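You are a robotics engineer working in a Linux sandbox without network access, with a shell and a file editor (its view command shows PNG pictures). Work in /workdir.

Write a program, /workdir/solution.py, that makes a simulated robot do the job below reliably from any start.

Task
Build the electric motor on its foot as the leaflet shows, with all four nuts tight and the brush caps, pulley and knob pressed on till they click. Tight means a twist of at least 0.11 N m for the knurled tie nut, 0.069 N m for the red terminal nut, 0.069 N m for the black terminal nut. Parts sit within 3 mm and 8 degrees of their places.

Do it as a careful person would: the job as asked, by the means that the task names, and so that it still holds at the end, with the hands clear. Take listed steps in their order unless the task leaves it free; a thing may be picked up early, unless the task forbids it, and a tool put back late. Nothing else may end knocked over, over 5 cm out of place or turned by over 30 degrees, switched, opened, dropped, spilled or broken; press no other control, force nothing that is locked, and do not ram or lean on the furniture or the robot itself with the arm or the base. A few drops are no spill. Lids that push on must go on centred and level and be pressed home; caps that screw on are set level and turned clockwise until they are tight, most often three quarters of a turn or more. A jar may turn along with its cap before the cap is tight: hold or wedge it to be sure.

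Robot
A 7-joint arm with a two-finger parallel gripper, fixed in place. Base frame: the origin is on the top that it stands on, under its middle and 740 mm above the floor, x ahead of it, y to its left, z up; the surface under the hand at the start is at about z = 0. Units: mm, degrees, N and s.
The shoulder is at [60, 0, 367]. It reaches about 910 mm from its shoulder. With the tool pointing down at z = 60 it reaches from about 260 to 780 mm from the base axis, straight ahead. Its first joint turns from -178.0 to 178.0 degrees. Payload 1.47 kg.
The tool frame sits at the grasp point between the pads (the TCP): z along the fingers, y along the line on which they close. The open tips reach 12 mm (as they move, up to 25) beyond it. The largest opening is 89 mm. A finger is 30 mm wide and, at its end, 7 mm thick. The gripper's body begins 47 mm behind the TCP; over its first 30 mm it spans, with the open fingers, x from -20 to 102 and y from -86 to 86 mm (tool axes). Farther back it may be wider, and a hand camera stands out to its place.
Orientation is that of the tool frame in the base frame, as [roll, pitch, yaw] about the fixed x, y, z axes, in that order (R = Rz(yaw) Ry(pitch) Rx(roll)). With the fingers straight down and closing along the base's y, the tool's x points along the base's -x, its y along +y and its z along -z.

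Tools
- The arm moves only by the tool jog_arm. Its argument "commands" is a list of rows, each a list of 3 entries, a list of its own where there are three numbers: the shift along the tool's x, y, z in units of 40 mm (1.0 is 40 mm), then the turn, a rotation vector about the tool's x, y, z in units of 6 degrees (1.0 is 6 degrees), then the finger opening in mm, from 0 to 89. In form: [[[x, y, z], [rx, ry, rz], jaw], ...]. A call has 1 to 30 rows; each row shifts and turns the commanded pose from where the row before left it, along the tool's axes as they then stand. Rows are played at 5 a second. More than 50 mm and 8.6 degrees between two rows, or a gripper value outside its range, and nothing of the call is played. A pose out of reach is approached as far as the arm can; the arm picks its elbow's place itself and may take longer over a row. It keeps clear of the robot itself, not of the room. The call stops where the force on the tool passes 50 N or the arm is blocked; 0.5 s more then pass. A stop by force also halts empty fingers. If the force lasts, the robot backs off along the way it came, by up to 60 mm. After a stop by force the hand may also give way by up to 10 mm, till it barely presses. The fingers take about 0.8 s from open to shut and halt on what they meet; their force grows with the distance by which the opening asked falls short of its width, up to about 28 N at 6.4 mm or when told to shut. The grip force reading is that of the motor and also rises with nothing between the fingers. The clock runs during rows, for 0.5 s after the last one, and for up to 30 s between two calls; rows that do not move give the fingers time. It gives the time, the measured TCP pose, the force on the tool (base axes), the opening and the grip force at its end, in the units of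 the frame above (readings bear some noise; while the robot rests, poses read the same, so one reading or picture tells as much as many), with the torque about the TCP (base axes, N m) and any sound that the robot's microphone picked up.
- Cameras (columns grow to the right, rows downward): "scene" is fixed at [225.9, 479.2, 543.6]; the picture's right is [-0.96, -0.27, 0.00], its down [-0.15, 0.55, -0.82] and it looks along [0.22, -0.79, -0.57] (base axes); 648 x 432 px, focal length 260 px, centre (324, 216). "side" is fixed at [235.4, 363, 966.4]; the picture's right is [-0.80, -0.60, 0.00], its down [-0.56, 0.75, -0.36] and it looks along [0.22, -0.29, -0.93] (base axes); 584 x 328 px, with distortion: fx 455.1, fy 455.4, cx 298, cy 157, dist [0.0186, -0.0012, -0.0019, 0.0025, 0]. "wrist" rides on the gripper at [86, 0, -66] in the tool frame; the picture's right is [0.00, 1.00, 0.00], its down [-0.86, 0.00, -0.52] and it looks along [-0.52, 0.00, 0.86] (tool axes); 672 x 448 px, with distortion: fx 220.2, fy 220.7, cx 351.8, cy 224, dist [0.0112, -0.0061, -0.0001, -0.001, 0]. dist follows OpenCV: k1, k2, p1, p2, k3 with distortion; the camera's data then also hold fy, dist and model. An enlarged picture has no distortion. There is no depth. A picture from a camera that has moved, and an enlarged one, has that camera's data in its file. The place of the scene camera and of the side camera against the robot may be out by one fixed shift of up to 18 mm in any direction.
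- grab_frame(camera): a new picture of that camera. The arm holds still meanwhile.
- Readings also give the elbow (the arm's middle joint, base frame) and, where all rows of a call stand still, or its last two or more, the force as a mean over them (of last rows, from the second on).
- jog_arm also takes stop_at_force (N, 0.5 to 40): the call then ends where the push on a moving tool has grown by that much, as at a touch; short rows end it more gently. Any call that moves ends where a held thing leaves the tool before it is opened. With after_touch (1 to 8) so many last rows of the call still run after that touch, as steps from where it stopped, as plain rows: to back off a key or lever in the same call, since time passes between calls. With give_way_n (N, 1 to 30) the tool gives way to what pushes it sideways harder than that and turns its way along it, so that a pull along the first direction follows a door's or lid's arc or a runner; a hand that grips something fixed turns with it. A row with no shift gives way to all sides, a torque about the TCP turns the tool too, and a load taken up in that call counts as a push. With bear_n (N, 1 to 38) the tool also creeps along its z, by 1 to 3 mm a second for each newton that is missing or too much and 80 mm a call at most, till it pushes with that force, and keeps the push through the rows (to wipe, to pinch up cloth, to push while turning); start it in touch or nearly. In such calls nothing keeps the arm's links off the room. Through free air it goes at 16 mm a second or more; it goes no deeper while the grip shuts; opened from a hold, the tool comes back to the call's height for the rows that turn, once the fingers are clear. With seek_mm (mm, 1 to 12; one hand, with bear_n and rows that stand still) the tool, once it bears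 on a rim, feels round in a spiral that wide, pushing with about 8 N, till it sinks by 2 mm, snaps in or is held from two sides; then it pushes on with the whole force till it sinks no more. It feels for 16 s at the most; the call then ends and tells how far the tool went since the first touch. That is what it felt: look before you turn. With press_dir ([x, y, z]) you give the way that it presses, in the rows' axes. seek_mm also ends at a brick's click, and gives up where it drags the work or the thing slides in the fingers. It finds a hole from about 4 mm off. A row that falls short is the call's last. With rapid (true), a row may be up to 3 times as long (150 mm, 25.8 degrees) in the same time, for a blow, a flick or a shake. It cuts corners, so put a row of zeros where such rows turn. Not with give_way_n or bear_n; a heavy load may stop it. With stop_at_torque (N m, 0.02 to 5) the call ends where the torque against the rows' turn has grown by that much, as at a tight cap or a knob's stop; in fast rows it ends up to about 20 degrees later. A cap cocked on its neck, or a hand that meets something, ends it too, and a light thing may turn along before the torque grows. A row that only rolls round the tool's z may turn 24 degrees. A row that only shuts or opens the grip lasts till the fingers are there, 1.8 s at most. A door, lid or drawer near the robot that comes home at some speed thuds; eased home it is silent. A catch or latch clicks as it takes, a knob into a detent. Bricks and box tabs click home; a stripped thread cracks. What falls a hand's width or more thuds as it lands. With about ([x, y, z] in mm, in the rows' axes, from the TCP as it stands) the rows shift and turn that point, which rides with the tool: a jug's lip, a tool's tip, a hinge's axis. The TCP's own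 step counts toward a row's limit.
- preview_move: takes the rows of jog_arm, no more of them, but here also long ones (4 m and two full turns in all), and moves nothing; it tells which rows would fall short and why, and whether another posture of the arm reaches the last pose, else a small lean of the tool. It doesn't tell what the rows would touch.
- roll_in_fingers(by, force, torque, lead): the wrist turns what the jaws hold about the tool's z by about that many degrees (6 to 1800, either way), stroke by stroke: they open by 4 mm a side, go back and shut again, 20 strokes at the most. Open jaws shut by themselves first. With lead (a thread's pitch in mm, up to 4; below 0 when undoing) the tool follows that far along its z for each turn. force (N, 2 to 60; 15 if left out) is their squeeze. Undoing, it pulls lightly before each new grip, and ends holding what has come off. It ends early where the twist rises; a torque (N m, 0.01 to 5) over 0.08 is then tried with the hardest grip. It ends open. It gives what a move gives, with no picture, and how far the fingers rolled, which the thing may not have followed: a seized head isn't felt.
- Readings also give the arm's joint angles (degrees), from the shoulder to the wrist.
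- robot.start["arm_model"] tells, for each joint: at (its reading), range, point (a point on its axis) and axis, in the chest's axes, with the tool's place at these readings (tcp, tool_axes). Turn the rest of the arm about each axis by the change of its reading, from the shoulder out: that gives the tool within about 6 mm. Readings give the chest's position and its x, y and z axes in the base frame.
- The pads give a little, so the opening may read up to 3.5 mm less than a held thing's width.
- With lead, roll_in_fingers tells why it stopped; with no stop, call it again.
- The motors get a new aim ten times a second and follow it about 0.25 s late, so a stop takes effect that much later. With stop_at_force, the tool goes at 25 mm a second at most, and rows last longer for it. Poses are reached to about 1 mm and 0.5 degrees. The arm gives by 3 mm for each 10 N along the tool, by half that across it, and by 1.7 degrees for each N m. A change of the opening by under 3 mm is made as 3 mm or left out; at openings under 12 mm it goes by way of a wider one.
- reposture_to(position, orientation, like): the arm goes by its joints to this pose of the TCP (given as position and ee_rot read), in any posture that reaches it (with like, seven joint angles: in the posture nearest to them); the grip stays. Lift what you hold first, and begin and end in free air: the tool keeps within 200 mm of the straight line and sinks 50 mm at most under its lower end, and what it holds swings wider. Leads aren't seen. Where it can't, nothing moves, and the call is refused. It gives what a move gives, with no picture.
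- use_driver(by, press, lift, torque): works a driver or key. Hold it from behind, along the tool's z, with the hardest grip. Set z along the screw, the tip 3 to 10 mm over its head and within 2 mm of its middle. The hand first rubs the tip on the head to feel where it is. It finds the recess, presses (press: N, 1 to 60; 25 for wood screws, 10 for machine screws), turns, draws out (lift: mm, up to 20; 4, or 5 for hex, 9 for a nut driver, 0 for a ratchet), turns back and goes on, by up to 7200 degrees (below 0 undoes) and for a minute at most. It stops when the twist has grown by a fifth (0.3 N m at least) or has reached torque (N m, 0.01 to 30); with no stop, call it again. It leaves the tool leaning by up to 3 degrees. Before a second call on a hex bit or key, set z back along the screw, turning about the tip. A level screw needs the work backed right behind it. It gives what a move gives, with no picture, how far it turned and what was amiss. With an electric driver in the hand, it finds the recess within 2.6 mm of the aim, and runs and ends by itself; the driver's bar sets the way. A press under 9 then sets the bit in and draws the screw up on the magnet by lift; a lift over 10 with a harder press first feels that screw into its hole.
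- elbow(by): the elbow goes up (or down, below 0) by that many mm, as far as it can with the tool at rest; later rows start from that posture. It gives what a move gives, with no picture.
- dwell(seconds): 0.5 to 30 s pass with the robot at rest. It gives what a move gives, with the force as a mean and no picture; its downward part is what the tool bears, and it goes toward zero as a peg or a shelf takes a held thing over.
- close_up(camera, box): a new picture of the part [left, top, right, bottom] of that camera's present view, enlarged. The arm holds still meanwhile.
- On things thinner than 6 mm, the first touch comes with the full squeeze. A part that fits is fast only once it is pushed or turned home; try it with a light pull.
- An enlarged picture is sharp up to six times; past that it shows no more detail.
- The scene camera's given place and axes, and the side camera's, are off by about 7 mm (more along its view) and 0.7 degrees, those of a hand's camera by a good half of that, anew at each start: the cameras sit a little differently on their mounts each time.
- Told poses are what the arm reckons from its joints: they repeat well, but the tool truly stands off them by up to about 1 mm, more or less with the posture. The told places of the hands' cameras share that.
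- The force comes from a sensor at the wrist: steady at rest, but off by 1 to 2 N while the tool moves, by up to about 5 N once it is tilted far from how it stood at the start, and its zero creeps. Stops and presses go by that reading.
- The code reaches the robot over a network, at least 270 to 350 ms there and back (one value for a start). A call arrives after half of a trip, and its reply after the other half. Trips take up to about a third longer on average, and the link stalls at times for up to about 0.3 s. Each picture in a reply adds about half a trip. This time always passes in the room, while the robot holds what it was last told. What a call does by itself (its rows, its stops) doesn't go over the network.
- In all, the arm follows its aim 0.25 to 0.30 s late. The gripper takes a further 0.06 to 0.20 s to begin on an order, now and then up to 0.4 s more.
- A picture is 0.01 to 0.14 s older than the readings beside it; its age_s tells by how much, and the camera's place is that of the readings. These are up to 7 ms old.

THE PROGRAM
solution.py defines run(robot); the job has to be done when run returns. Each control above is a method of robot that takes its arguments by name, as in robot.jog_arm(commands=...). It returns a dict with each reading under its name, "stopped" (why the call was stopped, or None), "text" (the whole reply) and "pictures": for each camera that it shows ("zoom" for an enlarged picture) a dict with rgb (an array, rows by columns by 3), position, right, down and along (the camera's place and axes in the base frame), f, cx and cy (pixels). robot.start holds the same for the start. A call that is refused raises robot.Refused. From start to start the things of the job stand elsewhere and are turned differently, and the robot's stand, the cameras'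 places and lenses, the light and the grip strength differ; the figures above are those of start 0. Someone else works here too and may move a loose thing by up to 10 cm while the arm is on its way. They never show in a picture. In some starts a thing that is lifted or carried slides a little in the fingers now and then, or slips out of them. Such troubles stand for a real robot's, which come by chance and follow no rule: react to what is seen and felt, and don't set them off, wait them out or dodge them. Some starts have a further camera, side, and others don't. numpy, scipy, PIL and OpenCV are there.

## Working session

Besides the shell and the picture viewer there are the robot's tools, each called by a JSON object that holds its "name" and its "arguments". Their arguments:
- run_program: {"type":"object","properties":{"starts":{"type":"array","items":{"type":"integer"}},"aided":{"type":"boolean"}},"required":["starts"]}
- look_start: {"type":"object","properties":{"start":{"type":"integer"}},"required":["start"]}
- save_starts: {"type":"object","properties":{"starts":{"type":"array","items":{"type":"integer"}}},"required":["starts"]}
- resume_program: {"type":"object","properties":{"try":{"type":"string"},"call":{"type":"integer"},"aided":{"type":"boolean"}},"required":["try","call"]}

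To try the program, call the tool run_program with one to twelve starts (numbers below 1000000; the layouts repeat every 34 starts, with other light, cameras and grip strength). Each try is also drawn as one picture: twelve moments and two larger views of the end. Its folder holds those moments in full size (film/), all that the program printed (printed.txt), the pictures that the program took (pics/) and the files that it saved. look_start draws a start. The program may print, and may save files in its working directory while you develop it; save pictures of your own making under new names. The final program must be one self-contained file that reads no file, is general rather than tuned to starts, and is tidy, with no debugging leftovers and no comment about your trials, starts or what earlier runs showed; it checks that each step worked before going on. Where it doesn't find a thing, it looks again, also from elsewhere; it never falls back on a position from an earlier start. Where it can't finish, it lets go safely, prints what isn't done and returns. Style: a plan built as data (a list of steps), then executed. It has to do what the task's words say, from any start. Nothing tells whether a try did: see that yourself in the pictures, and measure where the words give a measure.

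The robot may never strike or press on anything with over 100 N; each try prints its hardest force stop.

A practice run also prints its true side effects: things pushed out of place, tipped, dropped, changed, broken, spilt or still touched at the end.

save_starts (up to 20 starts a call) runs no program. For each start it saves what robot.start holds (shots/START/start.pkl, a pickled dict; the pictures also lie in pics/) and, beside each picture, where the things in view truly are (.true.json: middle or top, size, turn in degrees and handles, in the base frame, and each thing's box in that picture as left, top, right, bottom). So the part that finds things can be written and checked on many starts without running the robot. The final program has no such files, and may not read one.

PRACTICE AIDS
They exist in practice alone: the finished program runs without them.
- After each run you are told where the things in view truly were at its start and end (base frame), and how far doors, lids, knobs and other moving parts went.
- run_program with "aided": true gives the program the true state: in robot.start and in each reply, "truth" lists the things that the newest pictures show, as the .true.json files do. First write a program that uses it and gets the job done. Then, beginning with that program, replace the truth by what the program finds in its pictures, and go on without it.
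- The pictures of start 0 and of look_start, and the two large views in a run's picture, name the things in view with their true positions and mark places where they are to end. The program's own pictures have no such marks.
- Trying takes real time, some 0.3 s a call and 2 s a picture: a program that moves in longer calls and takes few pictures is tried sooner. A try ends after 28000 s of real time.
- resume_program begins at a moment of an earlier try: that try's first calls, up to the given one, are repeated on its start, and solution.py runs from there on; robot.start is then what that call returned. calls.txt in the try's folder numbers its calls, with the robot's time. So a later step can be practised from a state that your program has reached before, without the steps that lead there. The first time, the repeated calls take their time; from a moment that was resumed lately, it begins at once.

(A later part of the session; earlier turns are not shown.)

View /workdir/v/a.png

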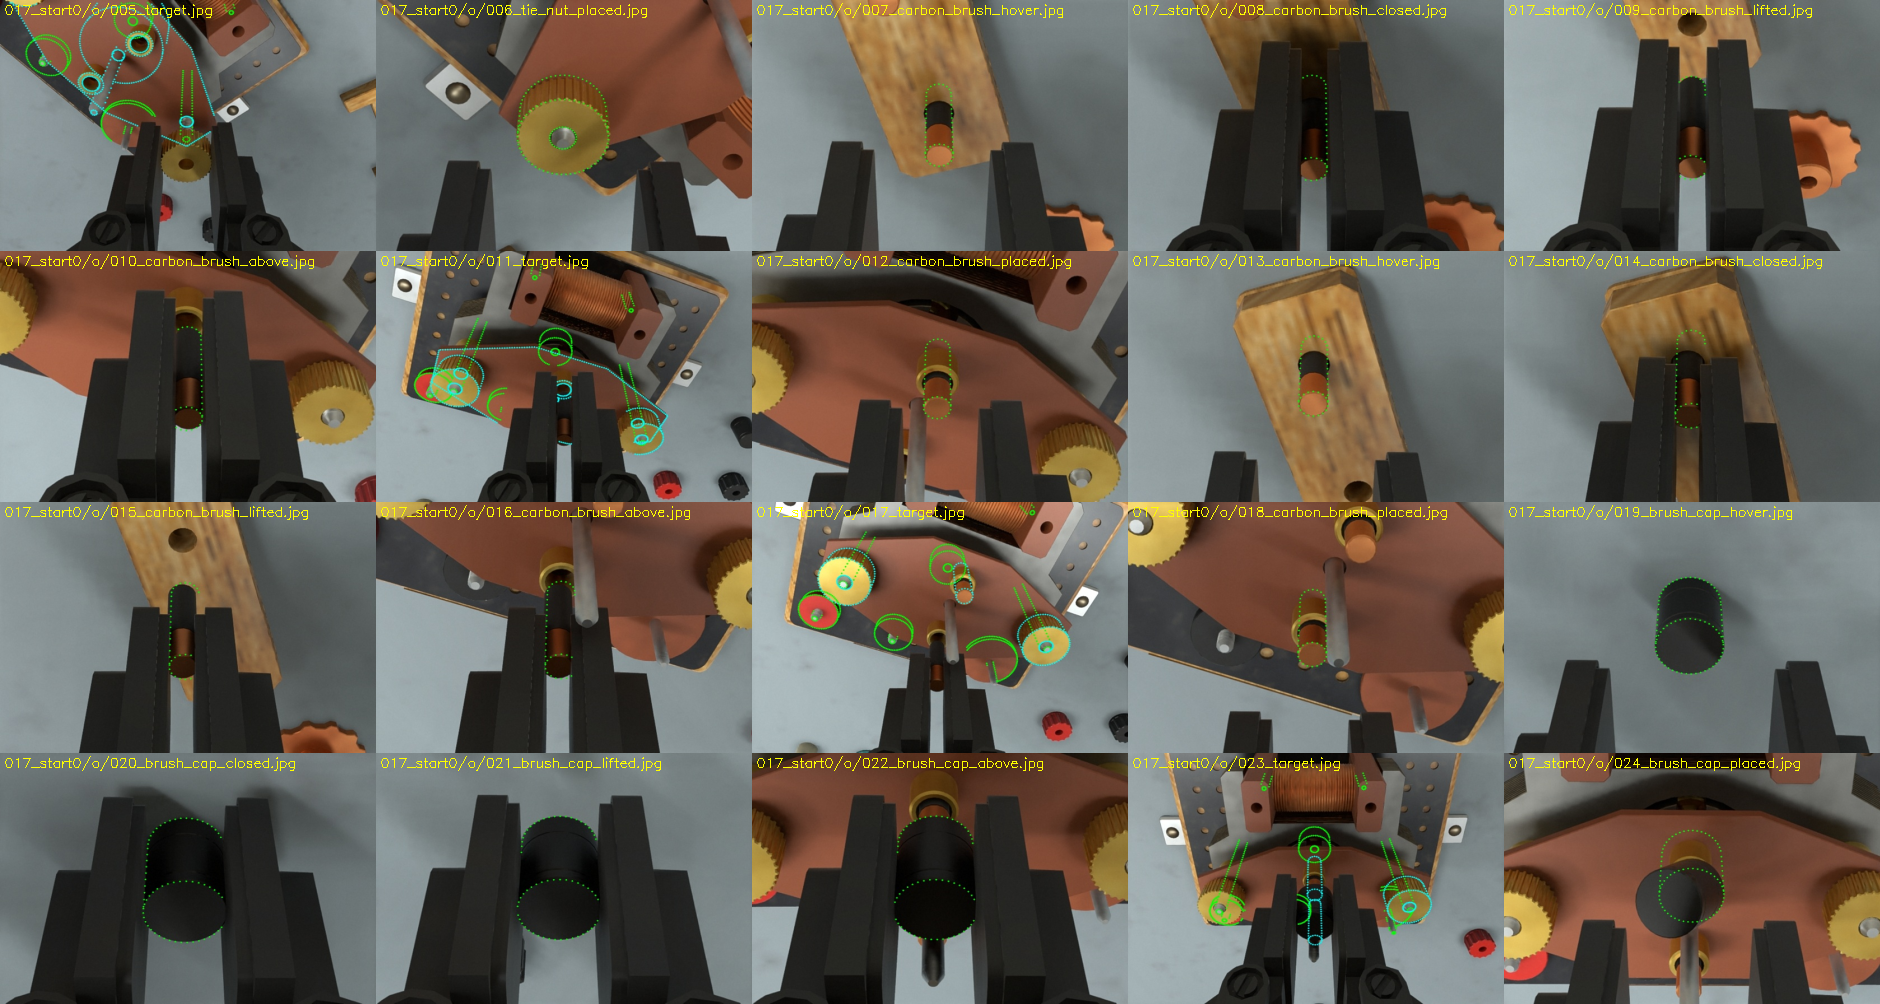

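```bash
cd /workdir; ls; wc -l src/* dev/*
```

```text
__pycache__
build.sh
dev
mont.py
pics
runs
shots
solution.py
src
start0
v
   10 src/00_head.py
  217 src/10_geometry.py
   46 src/20_shapes.py
   34 src/25_plan.py
  136 src/30_view.py
  188 src/40_arm.py
   39 src/45_eye.py
  103 src/50_foot.py
   68 src/60_room.py
   54 dev/ba0.py
   30 dev/cam0.py
   31 dev/common.py
   36 dev/e1.py
   25 dev/e2.py
  109 dev/e3.py
   35 dev/e4.py
   62 dev/lib.py
    7 dev/m1.py
   26 dev/m2.py
    5 dev/m3.py
   24 dev/m4.py
   14 dev/m5.py
   10 dev/m6.py
    7 dev/r.py
   15 dev/st1.py
    9 dev/t1.py
   11 dev/t2.py
    8 dev/t_foot.py
   45 dev/x0.py
    1 dev/x_007.npy
 1405 total
```

```bash
cd /workdir; cat src/00_head.py src/10_geometry.py src/20_shapes.py src/25_plan.py
```

```text
"""Builds the electric motor on its foot, step by step as the leaflet shows."""

from collections import namedtuple
from functools import lru_cache

import cv2
import numpy as np
from scipy import ndimage
from scipy.optimize import least_squares
from scipy.spatial.transform import Rotation
# ---------------------------------------------------------------- geometry

UP = np.array([0.0, 0.0, 1.0])


def vec(*parts):
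    return np.hstack(parts).astype(float)


def unit(v):
    return v / np.maximum(np.linalg.norm(v, axis=-1, keepdims=True), 1e-12)


def wrap(angle, period=360.0):
    return (angle + period / 2) % period - period / 2


def bearing(v):
    return float(np.degrees(np.arctan2(v[1], v[0])))


def turn(degrees):
    """The rotation matrix of a rotation vector given in degrees."""
    return cv2.Rodrigues(np.radians(np.asarray(degrees, float)))[0]


def turn_of(matrix):
    return np.degrees(Rotation.from_matrix(matrix).as_rotvec())


def spin(yaw):
    return turn([0, 0, yaw])


def pointing_down(yaw):
    """Tool axes with the fingers straight down and the camera's side at this bearing."""
    return spin(yaw) @ np.diag([1.0, -1.0, -1.0])


class Pose:
    """A place and three axes; calling it carries points out of its frame."""

    def __init__(self, p=(0, 0, 0), R=None):
        self.p = np.array(p, float)
        self.R = np.eye(3) if R is None else np.array(R, float)

    def __call__(self, points):
        return np.asarray(points, float) @ self.R.T + self.p

    def __mul__(self, other):
        return Pose(self(other.p), self.R @ other.R)

    def inside(self, points):
        return (np.asarray(points, float) - self.p) @ self.R

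    def inverse(self):
        return Pose(-self.p @ self.R, self.R.T)

    def shifted(self, shift):
        return Pose(self.p + shift, self.R)

    def raised(self, height):
        return self.shifted(height * UP)

    def at_height(self, z):
        return Pose(vec(self.p[:2], z), self.R)

    def towards(self, other, share):
        return Pose(self.p + share * (other.p - self.p), self.R @ turn(share * turn_of(self.R.T @ other.R)))

    def apart(self, other):
        return np.linalg.norm(other.p - self.p), np.linalg.norm(turn_of(self.R.T @ other.R))

    @property
    def yaw(self):
        return bearing(self.R[:, 0])

    @property
    def lean(self):
        return float(np.degrees(np.arccos(np.clip(self.R[2, 2], -1, 1))))


def flat(x, y, z=0.0, yaw=0.0):
    return Pose([x, y, z], spin(yaw))


def ring(radius, count):
    angle = (np.arange(count) + 0.5) * 2 * np.pi / count
    return radius * np.stack([np.cos(angle), np.sin(angle)], 1)


def lattice(*axes):
    return np.stack(np.meshgrid(*axes, indexing='ij'), -1)


def spread(low, high, step):
    return np.linspace(low, high, int(np.ceil((high - low) / step)) + 1)


def with_z(xy, z):
    xy = np.asarray(xy, float)
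    return np.concatenate([xy, np.broadcast_to(np.asarray(z, float), xy.shape[:-1])[..., None]], -1)


class Solid:
    """An upright prism, round (a radius) or a polygon (anticlockwise), with round holes (x, y, radius).

    marks tells which of its edges a picture shows well: t top rim, b bottom rim, s sides, h holes.
    """

    def __init__(self, outline, low, high, at=(0, 0), holes=(), marks='tbsh', paint=None):
        self.round = np.isscalar(outline)
        self.radius = float(outline) if self.round else None
        self.at = np.array(at, float)
        self.corners = self.at + (ring(outline, 24) if self.round else np.array(outline, float))
        self.low, self.high, self.holes, self.marks, self.paint = low, high, holes, marks, paint

    def beyond(self, xy):
        """How far these points lie outside the outline (below 0 inside)."""
        if self.round:
            return np.linalg.norm(xy - self.at, axis=-1) - self.radius
        side = np.roll(self.corners, -1, 0) - self.corners
        rel = xy[..., None, :] - self.corners
        along = np.clip((rel * side).sum(-1) / (side * side).sum(-1), 0, 1)
        distance = np.linalg.norm(rel - along[..., None] * side, axis=-1).min(-1)
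        straddles = (rel[..., 1] >= 0) != (rel[..., 1] >= side[:, 1])
        left = (rel[..., 0] * side[:, 1] - rel[..., 1] * side[:, 0]) * np.sign(side[:, 1]) < 0
        return np.where((straddles & left).sum(-1) % 2 == 1, -distance, distance)

    def distance(self, points):
        out = self.beyond(points[..., :2])
        over = np.maximum(points[..., 2] - self.high, self.low - points[..., 2])
        return np.hypot(np.maximum(out, 0), np.maximum(over, 0)) + np.minimum(np.maximum(out, over), 0)

    def hides(self, points, eye, slack=-0.15):
        """Whether the solid, grown by slack, stands between these points and the eye."""
        ray = eye - points
        rise = np.where(np.abs(ray[:, 2]) < 1e-6, 1e-6, ray[:, 2])
        ends = (np.array([[self.low - slack], [self.high + slack]]) - points[:, 2]) / rise
        first, last = np.clip(ends.min(0), 0, 1), np.clip(ends.max(0), 0, 1)
        across = ray[:, :2]
        if self.round:
            near = ((self.at - points[:, :2]) * across).sum(1) / ((across * across).sum(1) + 1e-9)
            share = np.clip(near, first, last)[:, None]
        else:
            share = first[:, None] + (last - first)[:, None] * np.linspace(0, 1, 9)
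        probe = points[:, None, :2] + share[..., None] * across[:, None]
        return (last > first) & (self.beyond(probe).min(1) < slack)

    def rim(self, step):
        """Points along the outline and the way that it runs there."""
        if self.round:
            return circle_rim(self.at, self.radius, step)
        points, ways = [], []
        for a, b in zip(self.corners, np.roll(self.corners, -1, 0)):
            count = max(1, int(np.linalg.norm(b - a) / step))
            points.append(a + (b - a) * ((np.arange(count) + 0.5) / count)[:, None])
            ways.append(np.tile(unit(b - a), (count, 1)))
        return np.vstack(points), np.vstack(ways)

    def skin(self, step):
        """Points all over its outside."""
        low, high = self.corners.min(0), self.corners.max(0)
        face = lattice(*[spread(a, b, step) for a, b in zip(low, high)]).reshape(-1, 2)
        face = face[self.beyond(face) < 0.01]
        rim = self.rim(step)[0]
        return np.vstack([with_z(face, self.low), with_z(face, self.high)]
                         + [with_z(rim, z) for z in spread(self.low, self.high, step)])

    def edges(self, eye, step):
        """Lists of (points, directions) on the edges that face the eye."""
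        found = []
        xy, way = self.rim(step)
        facing = ((eye[:2] - xy) * way[:, ::-1] * [1, -1]).sum(1) > 0
        for mark, z, open_side in (('t', self.high, eye[2] > self.high), ('b', self.low, eye[2] < self.low)):
            if mark in self.marks:
                keep = facing | open_side
                found.append((with_z(xy[keep], z), with_z(way[keep], 0)))
        if 'h' in self.marks and not self.low <= eye[2] <= self.high:
            for x, y, radius in self.holes:
                xy, way = circle_rim(np.array([x, y]), radius, step * 0.6)
                found.append((with_z(xy, self.high if eye[2] > self.high else self.low), with_z(way, 0)))
        reach = np.linalg.norm(eye[:2] - self.at)
        if 's' in self.marks and self.round and reach > 2 * self.radius:
            to_eye, sine = unit(eye[:2] - self.at), self.radius / reach
            count = max(1, int((self.high - self.low) * reach / np.linalg.norm(eye - vec(self.at, 0)) / step))
            z = self.low + (self.high - self.low) * (np.arange(count) + 0.5) / count
            for side in (-1, 1):
                out = sine * to_eye + side * np.sqrt(1 - sine ** 2) * to_eye[::-1] * [-1, 1]
                found.append((with_z(np.tile(self.at + self.radius * out, (count, 1)), z), np.tile(UP, (count, 1))))
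        return found


def circle_rim(centre, radius, step):
    out = ring(1.0, max(10, int(2 * np.pi * radius / step)))
    return centre + radius * out, out[:, ::-1] * [-1, 1]


def slab(length, width, corner=0.0):
    x, y = length / 2, width / 2
    if not corner:
        return [(x, -y), (x, y), (-x, y), (-x, -y)]
    return mirrored([(x - corner, -y), (x, corner - y), (x, y - corner), (x - corner, y)])


def mirrored(half):
    return list(half) + [(-x, y) for x, y in reversed(half)]


def hidden(points, eye, screens, slack=-0.15):
    """Which points the (pose, solids) pairs hide from the eye."""
    out = np.zeros(len(points), bool)
    for pose, solids in screens:
        local, local_eye = pose.inside(points), pose.inside(eye)
        for solid in solids:
            out |= solid.hides(local, local_eye, slack)
    return out
# ---------------------------------------------------------------- the kit

PLATE_TOP = 14.0
ROD, PIN, HOLDER, FRONT = 42.0, (24.0, 41.0), 13.0, -52.0
RED_POST, BLACK_POST, SWITCH_POST = (-58.0, FRONT), (-14.0, FRONT), (48.0, FRONT)


def post(radius, low, tip, flat_radius, at=(0, 0)):
    """A pin with a pointed end."""
    return [Solid(radius, low, tip - 2.2, at, marks='s'), Solid(flat_radius, tip - 2.2, tip, at, marks='t')]


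FOOT = [Solid(slab(152, 132, 3), 0, 13, (0, -6.3), marks=''),
        Solid(slab(146, 126, 3), 13, PLATE_TOP, (0, -6.3), marks=''),
        Solid(slab(190, 18), 0, 5, marks=''),
        Solid(9, PLATE_TOP, 24, holes=[(0, 0, 2.2)]),
        Solid(11, PLATE_TOP, 19, RED_POST), Solid(11, PLATE_TOP, 19, BLACK_POST),
        Solid(17, PLATE_TOP, 17, SWITCH_POST),
        *post(2.5, 19, 26, 1.4, RED_POST), *post(2.5, 19, 26, 1.4, BLACK_POST), *post(2, 17, 38, 0.9, SWITCH_POST),
        *post(2.5, PLATE_TOP, 75, 1.4, (-ROD, 0)), *post(2.5, PLATE_TOP, 75, 1.4, (ROD, 0)),
        *post(2, PLATE_TOP, 34, 0.9, (-PIN[0], PIN[1])), *post(2, PLATE_TOP, 34, 0.9, PIN)]
FOOT_HOLES = np.array([(12.7 * i, 12.7 * j - 6.0, PLATE_TOP - 0.5) for i in range(-5, 6) for j in range(-4, 5)
                       if (j > -3 or 0 <= i <= 2) and not (j in (0, 1) and abs(i) in (0, 3))])

SHAPES = {
    'steel spacer': [Solid(6.9, 0, 11.9, holes=[(0, 0, 3)])],
    'brass spacer': [Solid(6.9, 0, 15.9, holes=[(0, 0, 3)])],
    'field core': [Solid(mirrored([(30, -27), (52, -14), (52, 14), (41, 20.5), (41, 50), (38, 53), (30.5, 53),
                                   (30.5, 27)]), 0, 18, holes=[(-ROD, 0, 2.8), (ROD, 0, 2.8), (0, 0, 19.5)])],
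    'field coil': [Solid(slab(11, 24, 1.5), 0, 43, (x, 0), [(x, 0, 2.4)]) for x in (-24, 24)]
    + [Solid(slab(37, 17), 13, 29, marks='')],
    'armature': [Solid(17, 33, 39.6, marks='ts'), Solid(18, 12, 29, marks='bs'), Solid(2, 0, 12, marks=''),
                 *post(2, 39.6, 86, 0.9)],
    'brush plate': [Solid(mirrored([(16, -24), (53, -9), (53, 9), (16, 24)]), 0, 2.9, marks='th',
                          holes=[(-ROD, 0, 2.9), (ROD, 0, 2.9), (0, 0, 2.4)])]
    + [Solid(4.8, 2.9, 11, (0, y), [(0, y, 3.3)], marks='th') for y in (-HOLDER, HOLDER)],
    'tie nut': [Solid(9.6, 0, 10, holes=[(0, 0, 2.8)])],
    'carbon brush': [Solid(3, 0, 24)],
    'brush cap': [Solid(7, 0, 16.5)],
    'pulley': [Solid(13, 0, 9.3), Solid(6, 9.3, 12.8)],
    'red nut': [Solid(9.3, 0, 12, holes=[(0, 0, 2.85)])],
    'black nut': [Solid(9.3, 0, 12, holes=[(0, 0, 2.85)])],
    'switch wheel': [Solid(15.5, 0, 2.5, marks='t'), Solid(6.8, 2.5, 12, holes=[(0, 0, 2.4)])],
    'switch knob': [Solid(8, 0, 11.5), Solid(6.5, 11.5, 13, marks='t')],
    'brush block': [Solid(slab(72, 28, 3), 0, 12)],
}
# How a part is gripped: across this width, the finger tips this high over its underside (a leaning hand's lower
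# corner no lower than floor), closing along this bearing of its own frame (None for round parts).
Grip = namedtuple('Grip', 'width tips floor closing')
GRIPS = {
    'steel spacer': Grip(13.8, 2, 1.6, None), 'brass spacer': Grip(13.8, 3, 1.6, None),
    'field core': Grip(54, 3, 1.6, 90), 'field coil': Grip(59, 32.5, 32, 0), 'armature': Grip(4, 52, 44, None),
    'brush plate': Grip(48, -3, -7.4, 90), 'tie nut': Grip(19.2, 2, 1.6, None), 'carbon brush': Grip(6, 14, 13, None),
    'brush cap': Grip(14, 4, 2, None), 'pulley': Grip(26, 1.6, 1.6, None), 'red nut': Grip(18.6, 2.5, 1.6, None),
    'black nut': Grip(18.6, 2.5, 1.6, None), 'switch wheel': Grip(13.6, 4.2, 4, None), 'switch knob': Grip(16, 2.5, 1.6, None),
}

# A step sets a part at a place of the foot. Its underside meets the pin or hole at the height entry and ends at seat.
Step = namedtuple('Step', 'part at entry seat finish')
PLAN = [
    Step('steel spacer', (-ROD, 0), 75, 14, 'slide'),
    Step('steel spacer', (ROD, 0), 75, 14, 'slide'),
    Step('field core', (0, 0), 75, 26, 'slide'),
    Step('brass spacer', (-ROD, 0), 75, 44, 'slide'),
    Step('brass spacer', (ROD, 0), 75, 44, 'slide'),
    Step('field coil', (0, PIN[1]), 34, 14, 'slide'),
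    Step('armature', (0, 0), 24, 16, 'slide'),
    Step('brush plate', (0, 0), 102, 60, 'slide'),
    Step('tie nut', (-ROD, 0), 75, 63, 'screw'),
    Step('tie nut', (ROD, 0), 75, 63, 'screw'),
    Step('carbon brush', (0, HOLDER), 71, 55.6, 'slide'),
    Step('carbon brush', (0, -HOLDER), 71, 55.6, 'slide'),
    Step('brush cap', (0, HOLDER), 78, 63, 'press'),
    Step('brush cap', (0, -HOLDER), 78, 63, 'press'),
    Step('pulley', (0, 0), 102, 92, 'press'),
    Step('black nut', BLACK_POST, 26, 19, 'screw'),
    Step('red nut', RED_POST, 26, 19, 'screw'),
    Step('switch wheel', SWITCH_POST, 38, 17, 'slide'),
    Step('switch knob', SWITCH_POST, 38, 29.5, 'press'),
]
```

```bash
cd /workdir; cat src/30_view.py src/40_arm.py src/45_eye.py
```

```text
# ---------------------------------------------------------------- pictures

class View:
    """A picture with its camera. The mount corrects the camera's told place."""

    def __init__(self, picture, mount=None, screens=()):
        self.rgb = np.ascontiguousarray(picture['rgb'])
        u, _, vt = np.linalg.svd(np.stack([picture['right'], picture['down'], picture['along']], 1))
        self.told = Pose(picture['position'], u @ vt)
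        self.camera = self.told * (mount or Pose())
        self.focal = np.array([picture['f'], picture.get('fy', picture['f'])], float)
        self.centre = np.array([picture['cx'], picture['cy']], float) - 0.5
        self.dist = picture.get('dist')
        self.size = np.array(self.rgb.shape[1::-1])
        self.screens = list(screens)
        self.tones = {}

    @property
    def eye(self):
        return self.camera.p

    def project(self, points, camera=None):
        local = (camera or self.camera).inside(points)
        xy = local[..., :2] / np.maximum(local[..., 2:], 1e-3)
        if self.dist is not None:
            k1, k2, p1, p2, k3 = self.dist
            x, y = xy[..., 0], xy[..., 1]
            r = np.minimum(x * x + y * y, 4.0)
            xy = xy * (1 + r * (k1 + r * (k2 + r * k3)))[..., None] + (r < 4.0)[..., None] * np.stack(
                [2 * p1 * x * y + p2 * (r + 2 * x * x), p1 * (r + 2 * y * y) + 2 * p2 * x * y], -1)
        return np.clip(xy * self.focal + self.centre, -1e4, 1e4)

    def on_level(self, pixels, z):
        """Where the rays of these pixels meet the level z."""
        xy = (np.asarray(pixels, float) - self.centre) / self.focal
        ray = with_z(xy, 1) @ self.camera.R.T
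        return self.eye + ray * ((z - self.eye[2]) / ray[..., 2])[..., None]

    def holds(self, pixels, margin=2):
        return ((pixels >= margin) & (pixels <= self.size - 1 - margin)).all(-1)

    def scale(self, point):
        """Pixels to the millimetre at this point."""
        return self.focal[0] / max(self.camera.inside(point)[2], 1.0)

    def tone(self, blur):
        """The picture, smoothed, on a scale on which light and shade keep a contrast's size."""
        if blur not in self.tones:
            self.tones[blur] = np.log(cv2.GaussianBlur(self.rgb.astype(np.float32), (0, 0), blur) + 24)
        return self.tones[blur]

    def sample(self, pixels, image=None):
        image = self.rgb if image is None else image
        grid = pixels.reshape(-1, pixels.shape[-2], 2).astype(np.float32)
        rows = [cv2.remap(image, grid[i:i + 30000], None, cv2.INTER_LINEAR, borderMode=cv2.BORDER_REPLICATE)
                for i in range(0, len(grid), 30000)]
        return np.concatenate(rows).reshape(pixels.shape[:-1] + image.shape[2:])

    def edges(self, solids, pose, step, screens=()):
        """Points (in the thing's frame) on its edges in plain sight, and the edges' normals in the picture."""
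        eye = pose.inside(self.eye)
        found = [edge for solid in solids for edge in solid.edges(eye, step)]
        points, ways = np.vstack([edge[0] for edge in found]), np.vstack([edge[1] for edge in found])
        pixels = self.project(pose(points))
        keep = self.holds(pixels, 4) & ~hidden(points, eye, [(Pose(), solids)])
        keep &= ~hidden(pose(points), self.eye, self.screens + list(screens), 0.4)
        along = unit(self.project(pose(points + 0.1 * ways)) - pixels)
        return points[keep], along[keep, ::-1] * [-1, 1]

    def contrast(self, pixels, normals, offsets, blur):
        """The colour step across each edge at these offsets along its normal, smoothed along the edge."""
        along = normals[:, ::-1] * [1, -1]
        line = pixels[:, None] + normals[:, None] * offsets[None, :, None]
        image, step = self.tone(blur), 0
        for slide in (-1.2 * blur, 1.2 * blur):
            centre = line + slide * along[:, None]
            step = step + (self.sample(centre + blur * normals[:, None], image)
                           - self.sample(centre - blur * normals[:, None], image))
        return np.linalg.norm(step, axis=-1) / 2

    def find_edges(self, pixels, normals, reach):
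        """For each expected edge, the offset in pixels of the likeliest true one, and its contrast."""
        blur = 1.0 if reach < 9 else 2.0
        offsets = np.arange(-np.ceil(reach) - 1, np.ceil(reach) + 1.1, 0.5 * blur)
        step = self.contrast(pixels, normals, offsets, blur)
        before, here, after = step[:, :-2], step[:, 1:-1], step[:, 2:]
        merit = ((here >= before) & (here > after)) * np.sqrt(here) * np.exp(-0.7 * (offsets[1:-1] / reach) ** 2)
        rows, best = np.arange(len(pixels)), merit.argmax(1)
        before, here, after = before[rows, best], here[rows, best], after[rows, best]
        between = 0.5 * (before - after) / np.minimum(before + after - 2 * here, -1e-6)
        return offsets[best + 1] + np.clip(between, -1, 1) * 0.5 * blur, here * (merit.max(1) > 0)


Fit = namedtuple('Fit', 'pose support seen')
FAINT = 0.035


def nudged(pose, change, axes):
    return Pose(pose.p + axes @ change[:3], turn(axes @ change[3:]) @ pose.R)


def fit_edges(views, solids, pose, freedom, reaches=(2.0, 1.2, 0.7, 0.45), axes=np.eye(3), screens=()):
    """Moves a thing till its edges lie on the pictures' edges.

    freedom gives, for shifts along and turns about the axes, how far each may plausibly go (0: fixed).
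    The support is the share of its edges that the pictures bear out.
    """
    freedom = np.array(freedom, float)
    free = np.flatnonzero(freedom)
    change, support, seen = np.zeros(6), 0.0, 0
    step = max(0.8, sum(np.ptp(solid.corners, axis=0).max() for solid in solids) / 110)
    for reach in reaches:
        now, rows, gaps, strengths = nudged(pose, change, axes), [], [], []
        for view in views:
            points, normals = view.edges(solids, now, step, screens)
            if len(points):
                pixels, scale = view.project(now(points)), view.scale(now.p)
                offsets, strength = view.find_edges(pixels, normals, max(reach * scale, 1.5))
                slopes = [((view.project(nudged(pose, change + 0.01 * np.eye(6)[i], axes)(points)) - pixels)
                           * normals).sum(1) / 0.01 for i in free]
                width = max(reach * scale / 3, 0.6)
                rows.append(np.stack(slopes, 1) / width)
                gaps.append(offsets / width)
                strengths.append(strength)
        seen = sum(map(len, gaps))
        if seen < 12:
            return Fit(now, 0.0, seen)
        rows, gaps, strength = np.vstack(rows), np.hstack(gaps), np.hstack(strengths)
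        trust, move = np.clip(strength / (3 * FAINT), 0, 1) ** 2, np.zeros(len(free))
        for _ in range(8):
            weight = 0.25 * trust / (1 + (gaps - rows @ move) ** 2) ** 1.5
            move = np.linalg.solve(rows.T @ (rows * weight[:, None]) + np.diag(freedom[free] ** -2.0),
                                   rows.T @ (weight * gaps) - change[free] / freedom[free] ** 2)
        change[free] += move
        support = float(np.mean((np.abs(gaps - rows @ move) < 1.6) * np.clip(strength / FAINT - 0.7, 0, 1)))
    return Fit(nudged(pose, change, axes), support, seen)
# ---------------------------------------------------------------- the arm

WIDEST = 89.0
YAW_LIMIT = 140.0


class Trouble(Exception):
    """A step did not work out as planned."""


def tip_reach(gap):
    """How far the finger tips reach beyond the TCP at this opening."""
    return np.sqrt(55.0 ** 2 - (gap / 2 - 9) ** 2) - 30.0


def hand_boxes(gap, narrowest=None):
    """The hand as boxes [low corner, high corner] in the tool frame, over a range of openings."""
    narrowest = gap if narrowest is None else narrowest
    inner, outer = narrowest / 2, gap / 2
    tip, short = max(tip_reach(gap), tip_reach(narrowest)), min(tip_reach(gap), tip_reach(narrowest))
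    finger = [(16, 0, 7, 11, 0), (16, 0, 15, 43, 10.5), (15, 2, 20, 53, 42), (15, 2, 36, 76, 51), (8, 30, 55, 100, 60)]
    boxes = []
    for x, near, far, back, front in finger:
        boxes.append([(-x, inner + near, short - back), (x, outer + far, tip - front)])
        boxes.append([(-x, -outer - far, short - back), (x, -inner - near, tip - front)])
    return np.array(boxes + [[(-28, -53, -90), (28, 53, -47)], [(-39, -53, -160), (39, 53, -90)],
                             [(-63, -19, -130), (-30, 19, -88)], [(74, -18, -110), (116, 18, -70)],
                             [(30, -8, -140), (90, 8, -92)], [(-46, -46, -300), (46, 46, -160)]], float)


def hand_solids(gap):
    return [Solid(slab(*(high - low)[:2]), low[2], high[2], (low + high)[:2] / 2) for low, high in hand_boxes(gap)[:11]]


@lru_cache(maxsize=None)
def hand_points(gap, narrowest):
    """Points on those faces of the hand that can meet something under it."""
    points = []
    for low, high in hand_boxes(gap, narrowest):
        step = 2.0 if high[2] > -20 else 3.8 if high[2] > -130 else 9.0
        x, y, z = [spread(a, b, step) for a, b in zip(low, high)]
        points += [lattice(x, y, z[-1:]).reshape(-1, 3), lattice(x[[0, -1]], y, z[::2]).reshape(-1, 3)]
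    return np.vstack(points)


def swing_of(tool):
    """The rotation vector, level, that leans a tool pointing straight down into this one."""
    axis = np.cross(-UP, tool.R[:, 2])
    return unit(axis) * np.degrees(np.arctan2(np.linalg.norm(axis), -tool.R[2, 2]))


def heading_of(tool):
    return bearing((turn(-swing_of(tool)) @ tool.R)[:, 0])


class Arm:
    """Moves the hand through poses of the base frame and keeps the latest readings."""

    def __init__(self, robot):
        self.robot = robot
        self.read(robot.start)
        self.aim, self.jaw = self.tool, min(self.gap, WIDEST)
        model = robot.start['arm_model']
        points, axes = np.array(model['point']), np.array(model['axis'])
        self.shoulder = points[1] + np.array(robot.start['chest position'])
        self.upper, self.fore = np.linalg.norm(points[3] - points[1]), np.linalg.norm(points[4] - points[3])
        folded = turn(axes[3] * (model['range'][3][1] - model['at'][3])) @ (points[4] - points[3])
        self.shortest = np.linalg.norm(points[3] + folded - points[1])
        self.hand_length = (np.array(model['tcp']) - points[5]) @ axes[6]
        self.wrist_offset = np.linalg.norm(np.cross(np.array(model['tcp']) - points[5], axes[6]))

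    def read(self, reply):
        self.tool = Pose(reply['position'], Rotation.from_euler('xyz', reply['ee_rot'], degrees=True).as_matrix())
        self.gap, self.joints = reply['finger_gap'], reply['joint angles']
        self.force = np.array(reply.get('mean force', reply['contact_force']), float)
        self.torque = np.array(reply['ft_torque'], float)
        self.elbow, self.stopped, self.text = np.array(reply['elbow']), reply['stopped'], reply['text']

    def bearing_of(self, tool):
        return bearing(tool.p - self.shoulder)

    def twist_of(self, tool):
        """The camera's side against the way out from the shoulder; the last joint can't pass 180 degrees."""
        return wrap(heading_of(tool) - self.bearing_of(tool))

    def wrist_of(self, tool):
        out, along = unit((tool.p - self.shoulder) * [1, 1, 0]), tool.R[:, 2]
        return tool.p - self.hand_length * along - self.wrist_offset * unit(out - (out @ along) * along)

    def elbow_of(self, tool):
        span = self.wrist_of(tool) - self.shoulder
        length, way = np.linalg.norm(span), unit(span)
        along = min((length ** 2 + self.upper ** 2 - self.fore ** 2) / (2 * length), self.upper)
        return self.shoulder + along * way + np.sqrt(self.upper ** 2 - along ** 2) * unit(UP - way[2] * way)

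    def forearm_of(self, tool):
        """Points along the underside of the forearm."""
        wrist = self.wrist_of(tool)
        line = wrist + np.linspace(0, 1, 12)[:, None] * (self.elbow_of(tool) - wrist)
        return (line[:, None] + np.vstack([with_z(ring(55, 8), -25), [0, 0, -60]])).reshape(-1, 3)

    def slack(self, tool):
        """By how many millimetres the pose lies within the arm's reach."""
        span = np.linalg.norm(self.wrist_of(tool) - self.shoulder)
        return min(self.upper + self.fore - 6 - span, span - self.shortest - 12)

    def between(self, start, end, share):
        """A pose on the straight way that keeps the last joint within its range."""
        twists = [self.twist_of(start), self.twist_of(end)]
        if start is self.aim:
            twists[0] = wrap(twists[0] + self.joints[6]) - self.joints[6]
        swings = [spin(-self.bearing_of(pose)) @ swing_of(pose) for pose in (start, end)]
        place = Pose(start.p + share * (end.p - start.p))
        out = self.bearing_of(place)
        return Pose(place.p, turn(spin(out) @ (swings[0] + share * (swings[1] - swings[0])))
                    @ pointing_down(out + twists[0] + share * (twists[1] - twists[0])))

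    def rows(self, poses, step, jaw):
        rows, here = [], self.aim
        for pose in poses:
            start = here
            shift, angle = start.apart(pose)
            count = int(max(1, np.ceil(shift / step), np.ceil(angle / 8.3)))
            for i in range(count):
                there = start.towards(pose, (i + 1) / count)
                rows.append([(here.inside(there.p) / 40).tolist(), (turn_of(here.R.T @ there.R) / 6).tolist(), jaw])
                here = there
        return rows

    def play(self, poses, step=40.0, jaw=None, rest=0, **options):
        """Goes through the poses. Returns whether the arm got to their end unstopped."""
        self.jaw = self.jaw if jaw is None else float(np.clip(jaw, 0, WIDEST))
        rows = self.rows(poses, step, self.jaw) + [[[0, 0, 0], [0, 0, 0], self.jaw]] * rest
        for i in range(0, len(rows), 30):
            self.read(self.robot.jog_arm(commands=rows[i:i + 30], **options))
            if self.stopped:
                self.aim = self.tool
                return False
        goal = poses[-1] if poses else self.aim
        shift, angle = goal.apart(self.tool)
        arrived = shift < 6 and angle < 3
        self.aim = goal.towards(self.tool, 0.25) if arrived and not options.get('bear_n') else self.tool
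        return arrived

    def set_jaw(self, jaw):
        self.play([], jaw=jaw, rest=1)

    def settle(self, goal, within=0.45):
        """Brings the measured pose close to the goal; the joints stick a little, so each try starts from above."""
        for _ in range(3):
            miss = goal.p - self.tool.p
            if np.linalg.norm(miss[:2]) < within and abs(miss[2]) < 0.8 and goal.apart(self.tool)[1] < 0.45:
                break
            aim = Pose(self.aim.p + 0.7 * miss, turn(0.7 * turn_of(goal.R @ self.tool.R.T)) @ self.aim.R)
            self.play([aim.shifted(-3 * aim.R[:, 2]), aim], rest=1)

    def within_reach(self, tool):
        """The nearest pose in or out from the shoulder that the arm reaches with ease, its twist held in range."""
        out = unit((tool.p - self.shoulder) * [1, 1, 0])
        for _ in range(120):
            wrist = self.wrist_of(tool) - self.shoulder
            cramped = wrist @ out < self.shortest + 20
            if not cramped and self.slack(tool) > 8:
                break
            tool = tool.shifted(out * (4 if cramped else -4))
        twist = self.twist_of(tool)
        return Pose(tool.p, tool.R @ spin(twist - np.clip(twist, -YAW_LIMIT, YAW_LIMIT)))

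    def glide(self, goal):
        """Goes straight to the goal, through air that is known to be free."""
        count = int(np.ceil(self.aim.apart(goal)[0] / 45) + 6)
        poses = [self.between(self.aim, goal, (i + 1) / count) for i in range(count)]
        return self.play([self.within_reach(pose) for pose in poses[:-1]] + [goal], step=48, rest=1)

    def straighten(self):
        """Takes the posture with the elbow in the upright plane through shoulder and hand."""
        goal = self.within_reach(self.aim)
        out = self.bearing_of(goal)
        upper = self.elbow_of(goal) - self.shoulder
        forward = np.degrees(np.arctan2(upper @ spin(out)[:, 0], upper[2])) - 10
        self.read(self.robot.reposture_to(position=goal.p.tolist(), like=[out, forward, 0, 115, 0, 65, -self.twist_of(goal)],
                                          orientation=Rotation.from_matrix(goal.R).as_euler('xyz', degrees=True).tolist()))
        self.aim = self.tool

    def raise_elbow(self):
        sag = self.elbow_of(self.tool)[2] - self.elbow[2]
        if sag > 8:
            self.read(self.robot.elbow(by=round(sag + 10)))
# ---------------------------------------------------------------- the cameras

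class Eye:
    """Takes pictures and knows how the hand's camera sits."""

    def __init__(self, robot, arm):
        self.robot, self.arm, self.mount = robot, arm, Pose()
        self.wide = {name: View(picture) for name, picture in robot.start['pictures'].items()}
        self.seat = arm.tool.inverse() * self.wide['wrist'].told

    def camera_at(self, tool):
        return tool * self.seat * self.mount

    def view_of(self, picture, camera):
        if camera != 'wrist':
            return View(picture)
        return View(picture, self.mount, [(self.arm.tool, hand_solids(self.arm.gap))])

    def frame(self, camera='wrist'):
        return self.view_of(self.robot.grab_frame(camera=camera)['pictures'][camera], camera)

    def enlarged(self, middle, zoom, camera='wrist'):
        size = self.wide[camera].size
        half = size / zoom / 2
        middle = np.clip(middle, half, size - half)
        reply = self.robot.close_up(camera=camera, box=vec(middle - half, middle + half).round(2).tolist())
        return self.view_of(reply['pictures']['zoom'], camera)

    def look_at(self, point, span, camera='wrist'):
        """A close-up that shows at least this many millimetres around the point, top to bottom."""
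        wide = self.wide[camera]
        pose = self.camera_at(self.arm.tool) if camera == 'wrist' else wide.camera
        zoom = np.clip(wide.size[1] * pose.inside(point)[2] / (wide.focal[0] * span), 1.05, 6)
        return self.enlarged(wide.project(point, pose) + 0.5, zoom, camera)

    def stance(self, point, height, heading, lean=0.0, back=40.0):
        """A pose for looking at a point: the camera's side at this heading, the TCP that far back from the point."""
        axes = pointing_down(heading) @ turn([0, lean, 0])
        return self.arm.within_reach(Pose(point - axes @ [back, 0, height], axes))
```

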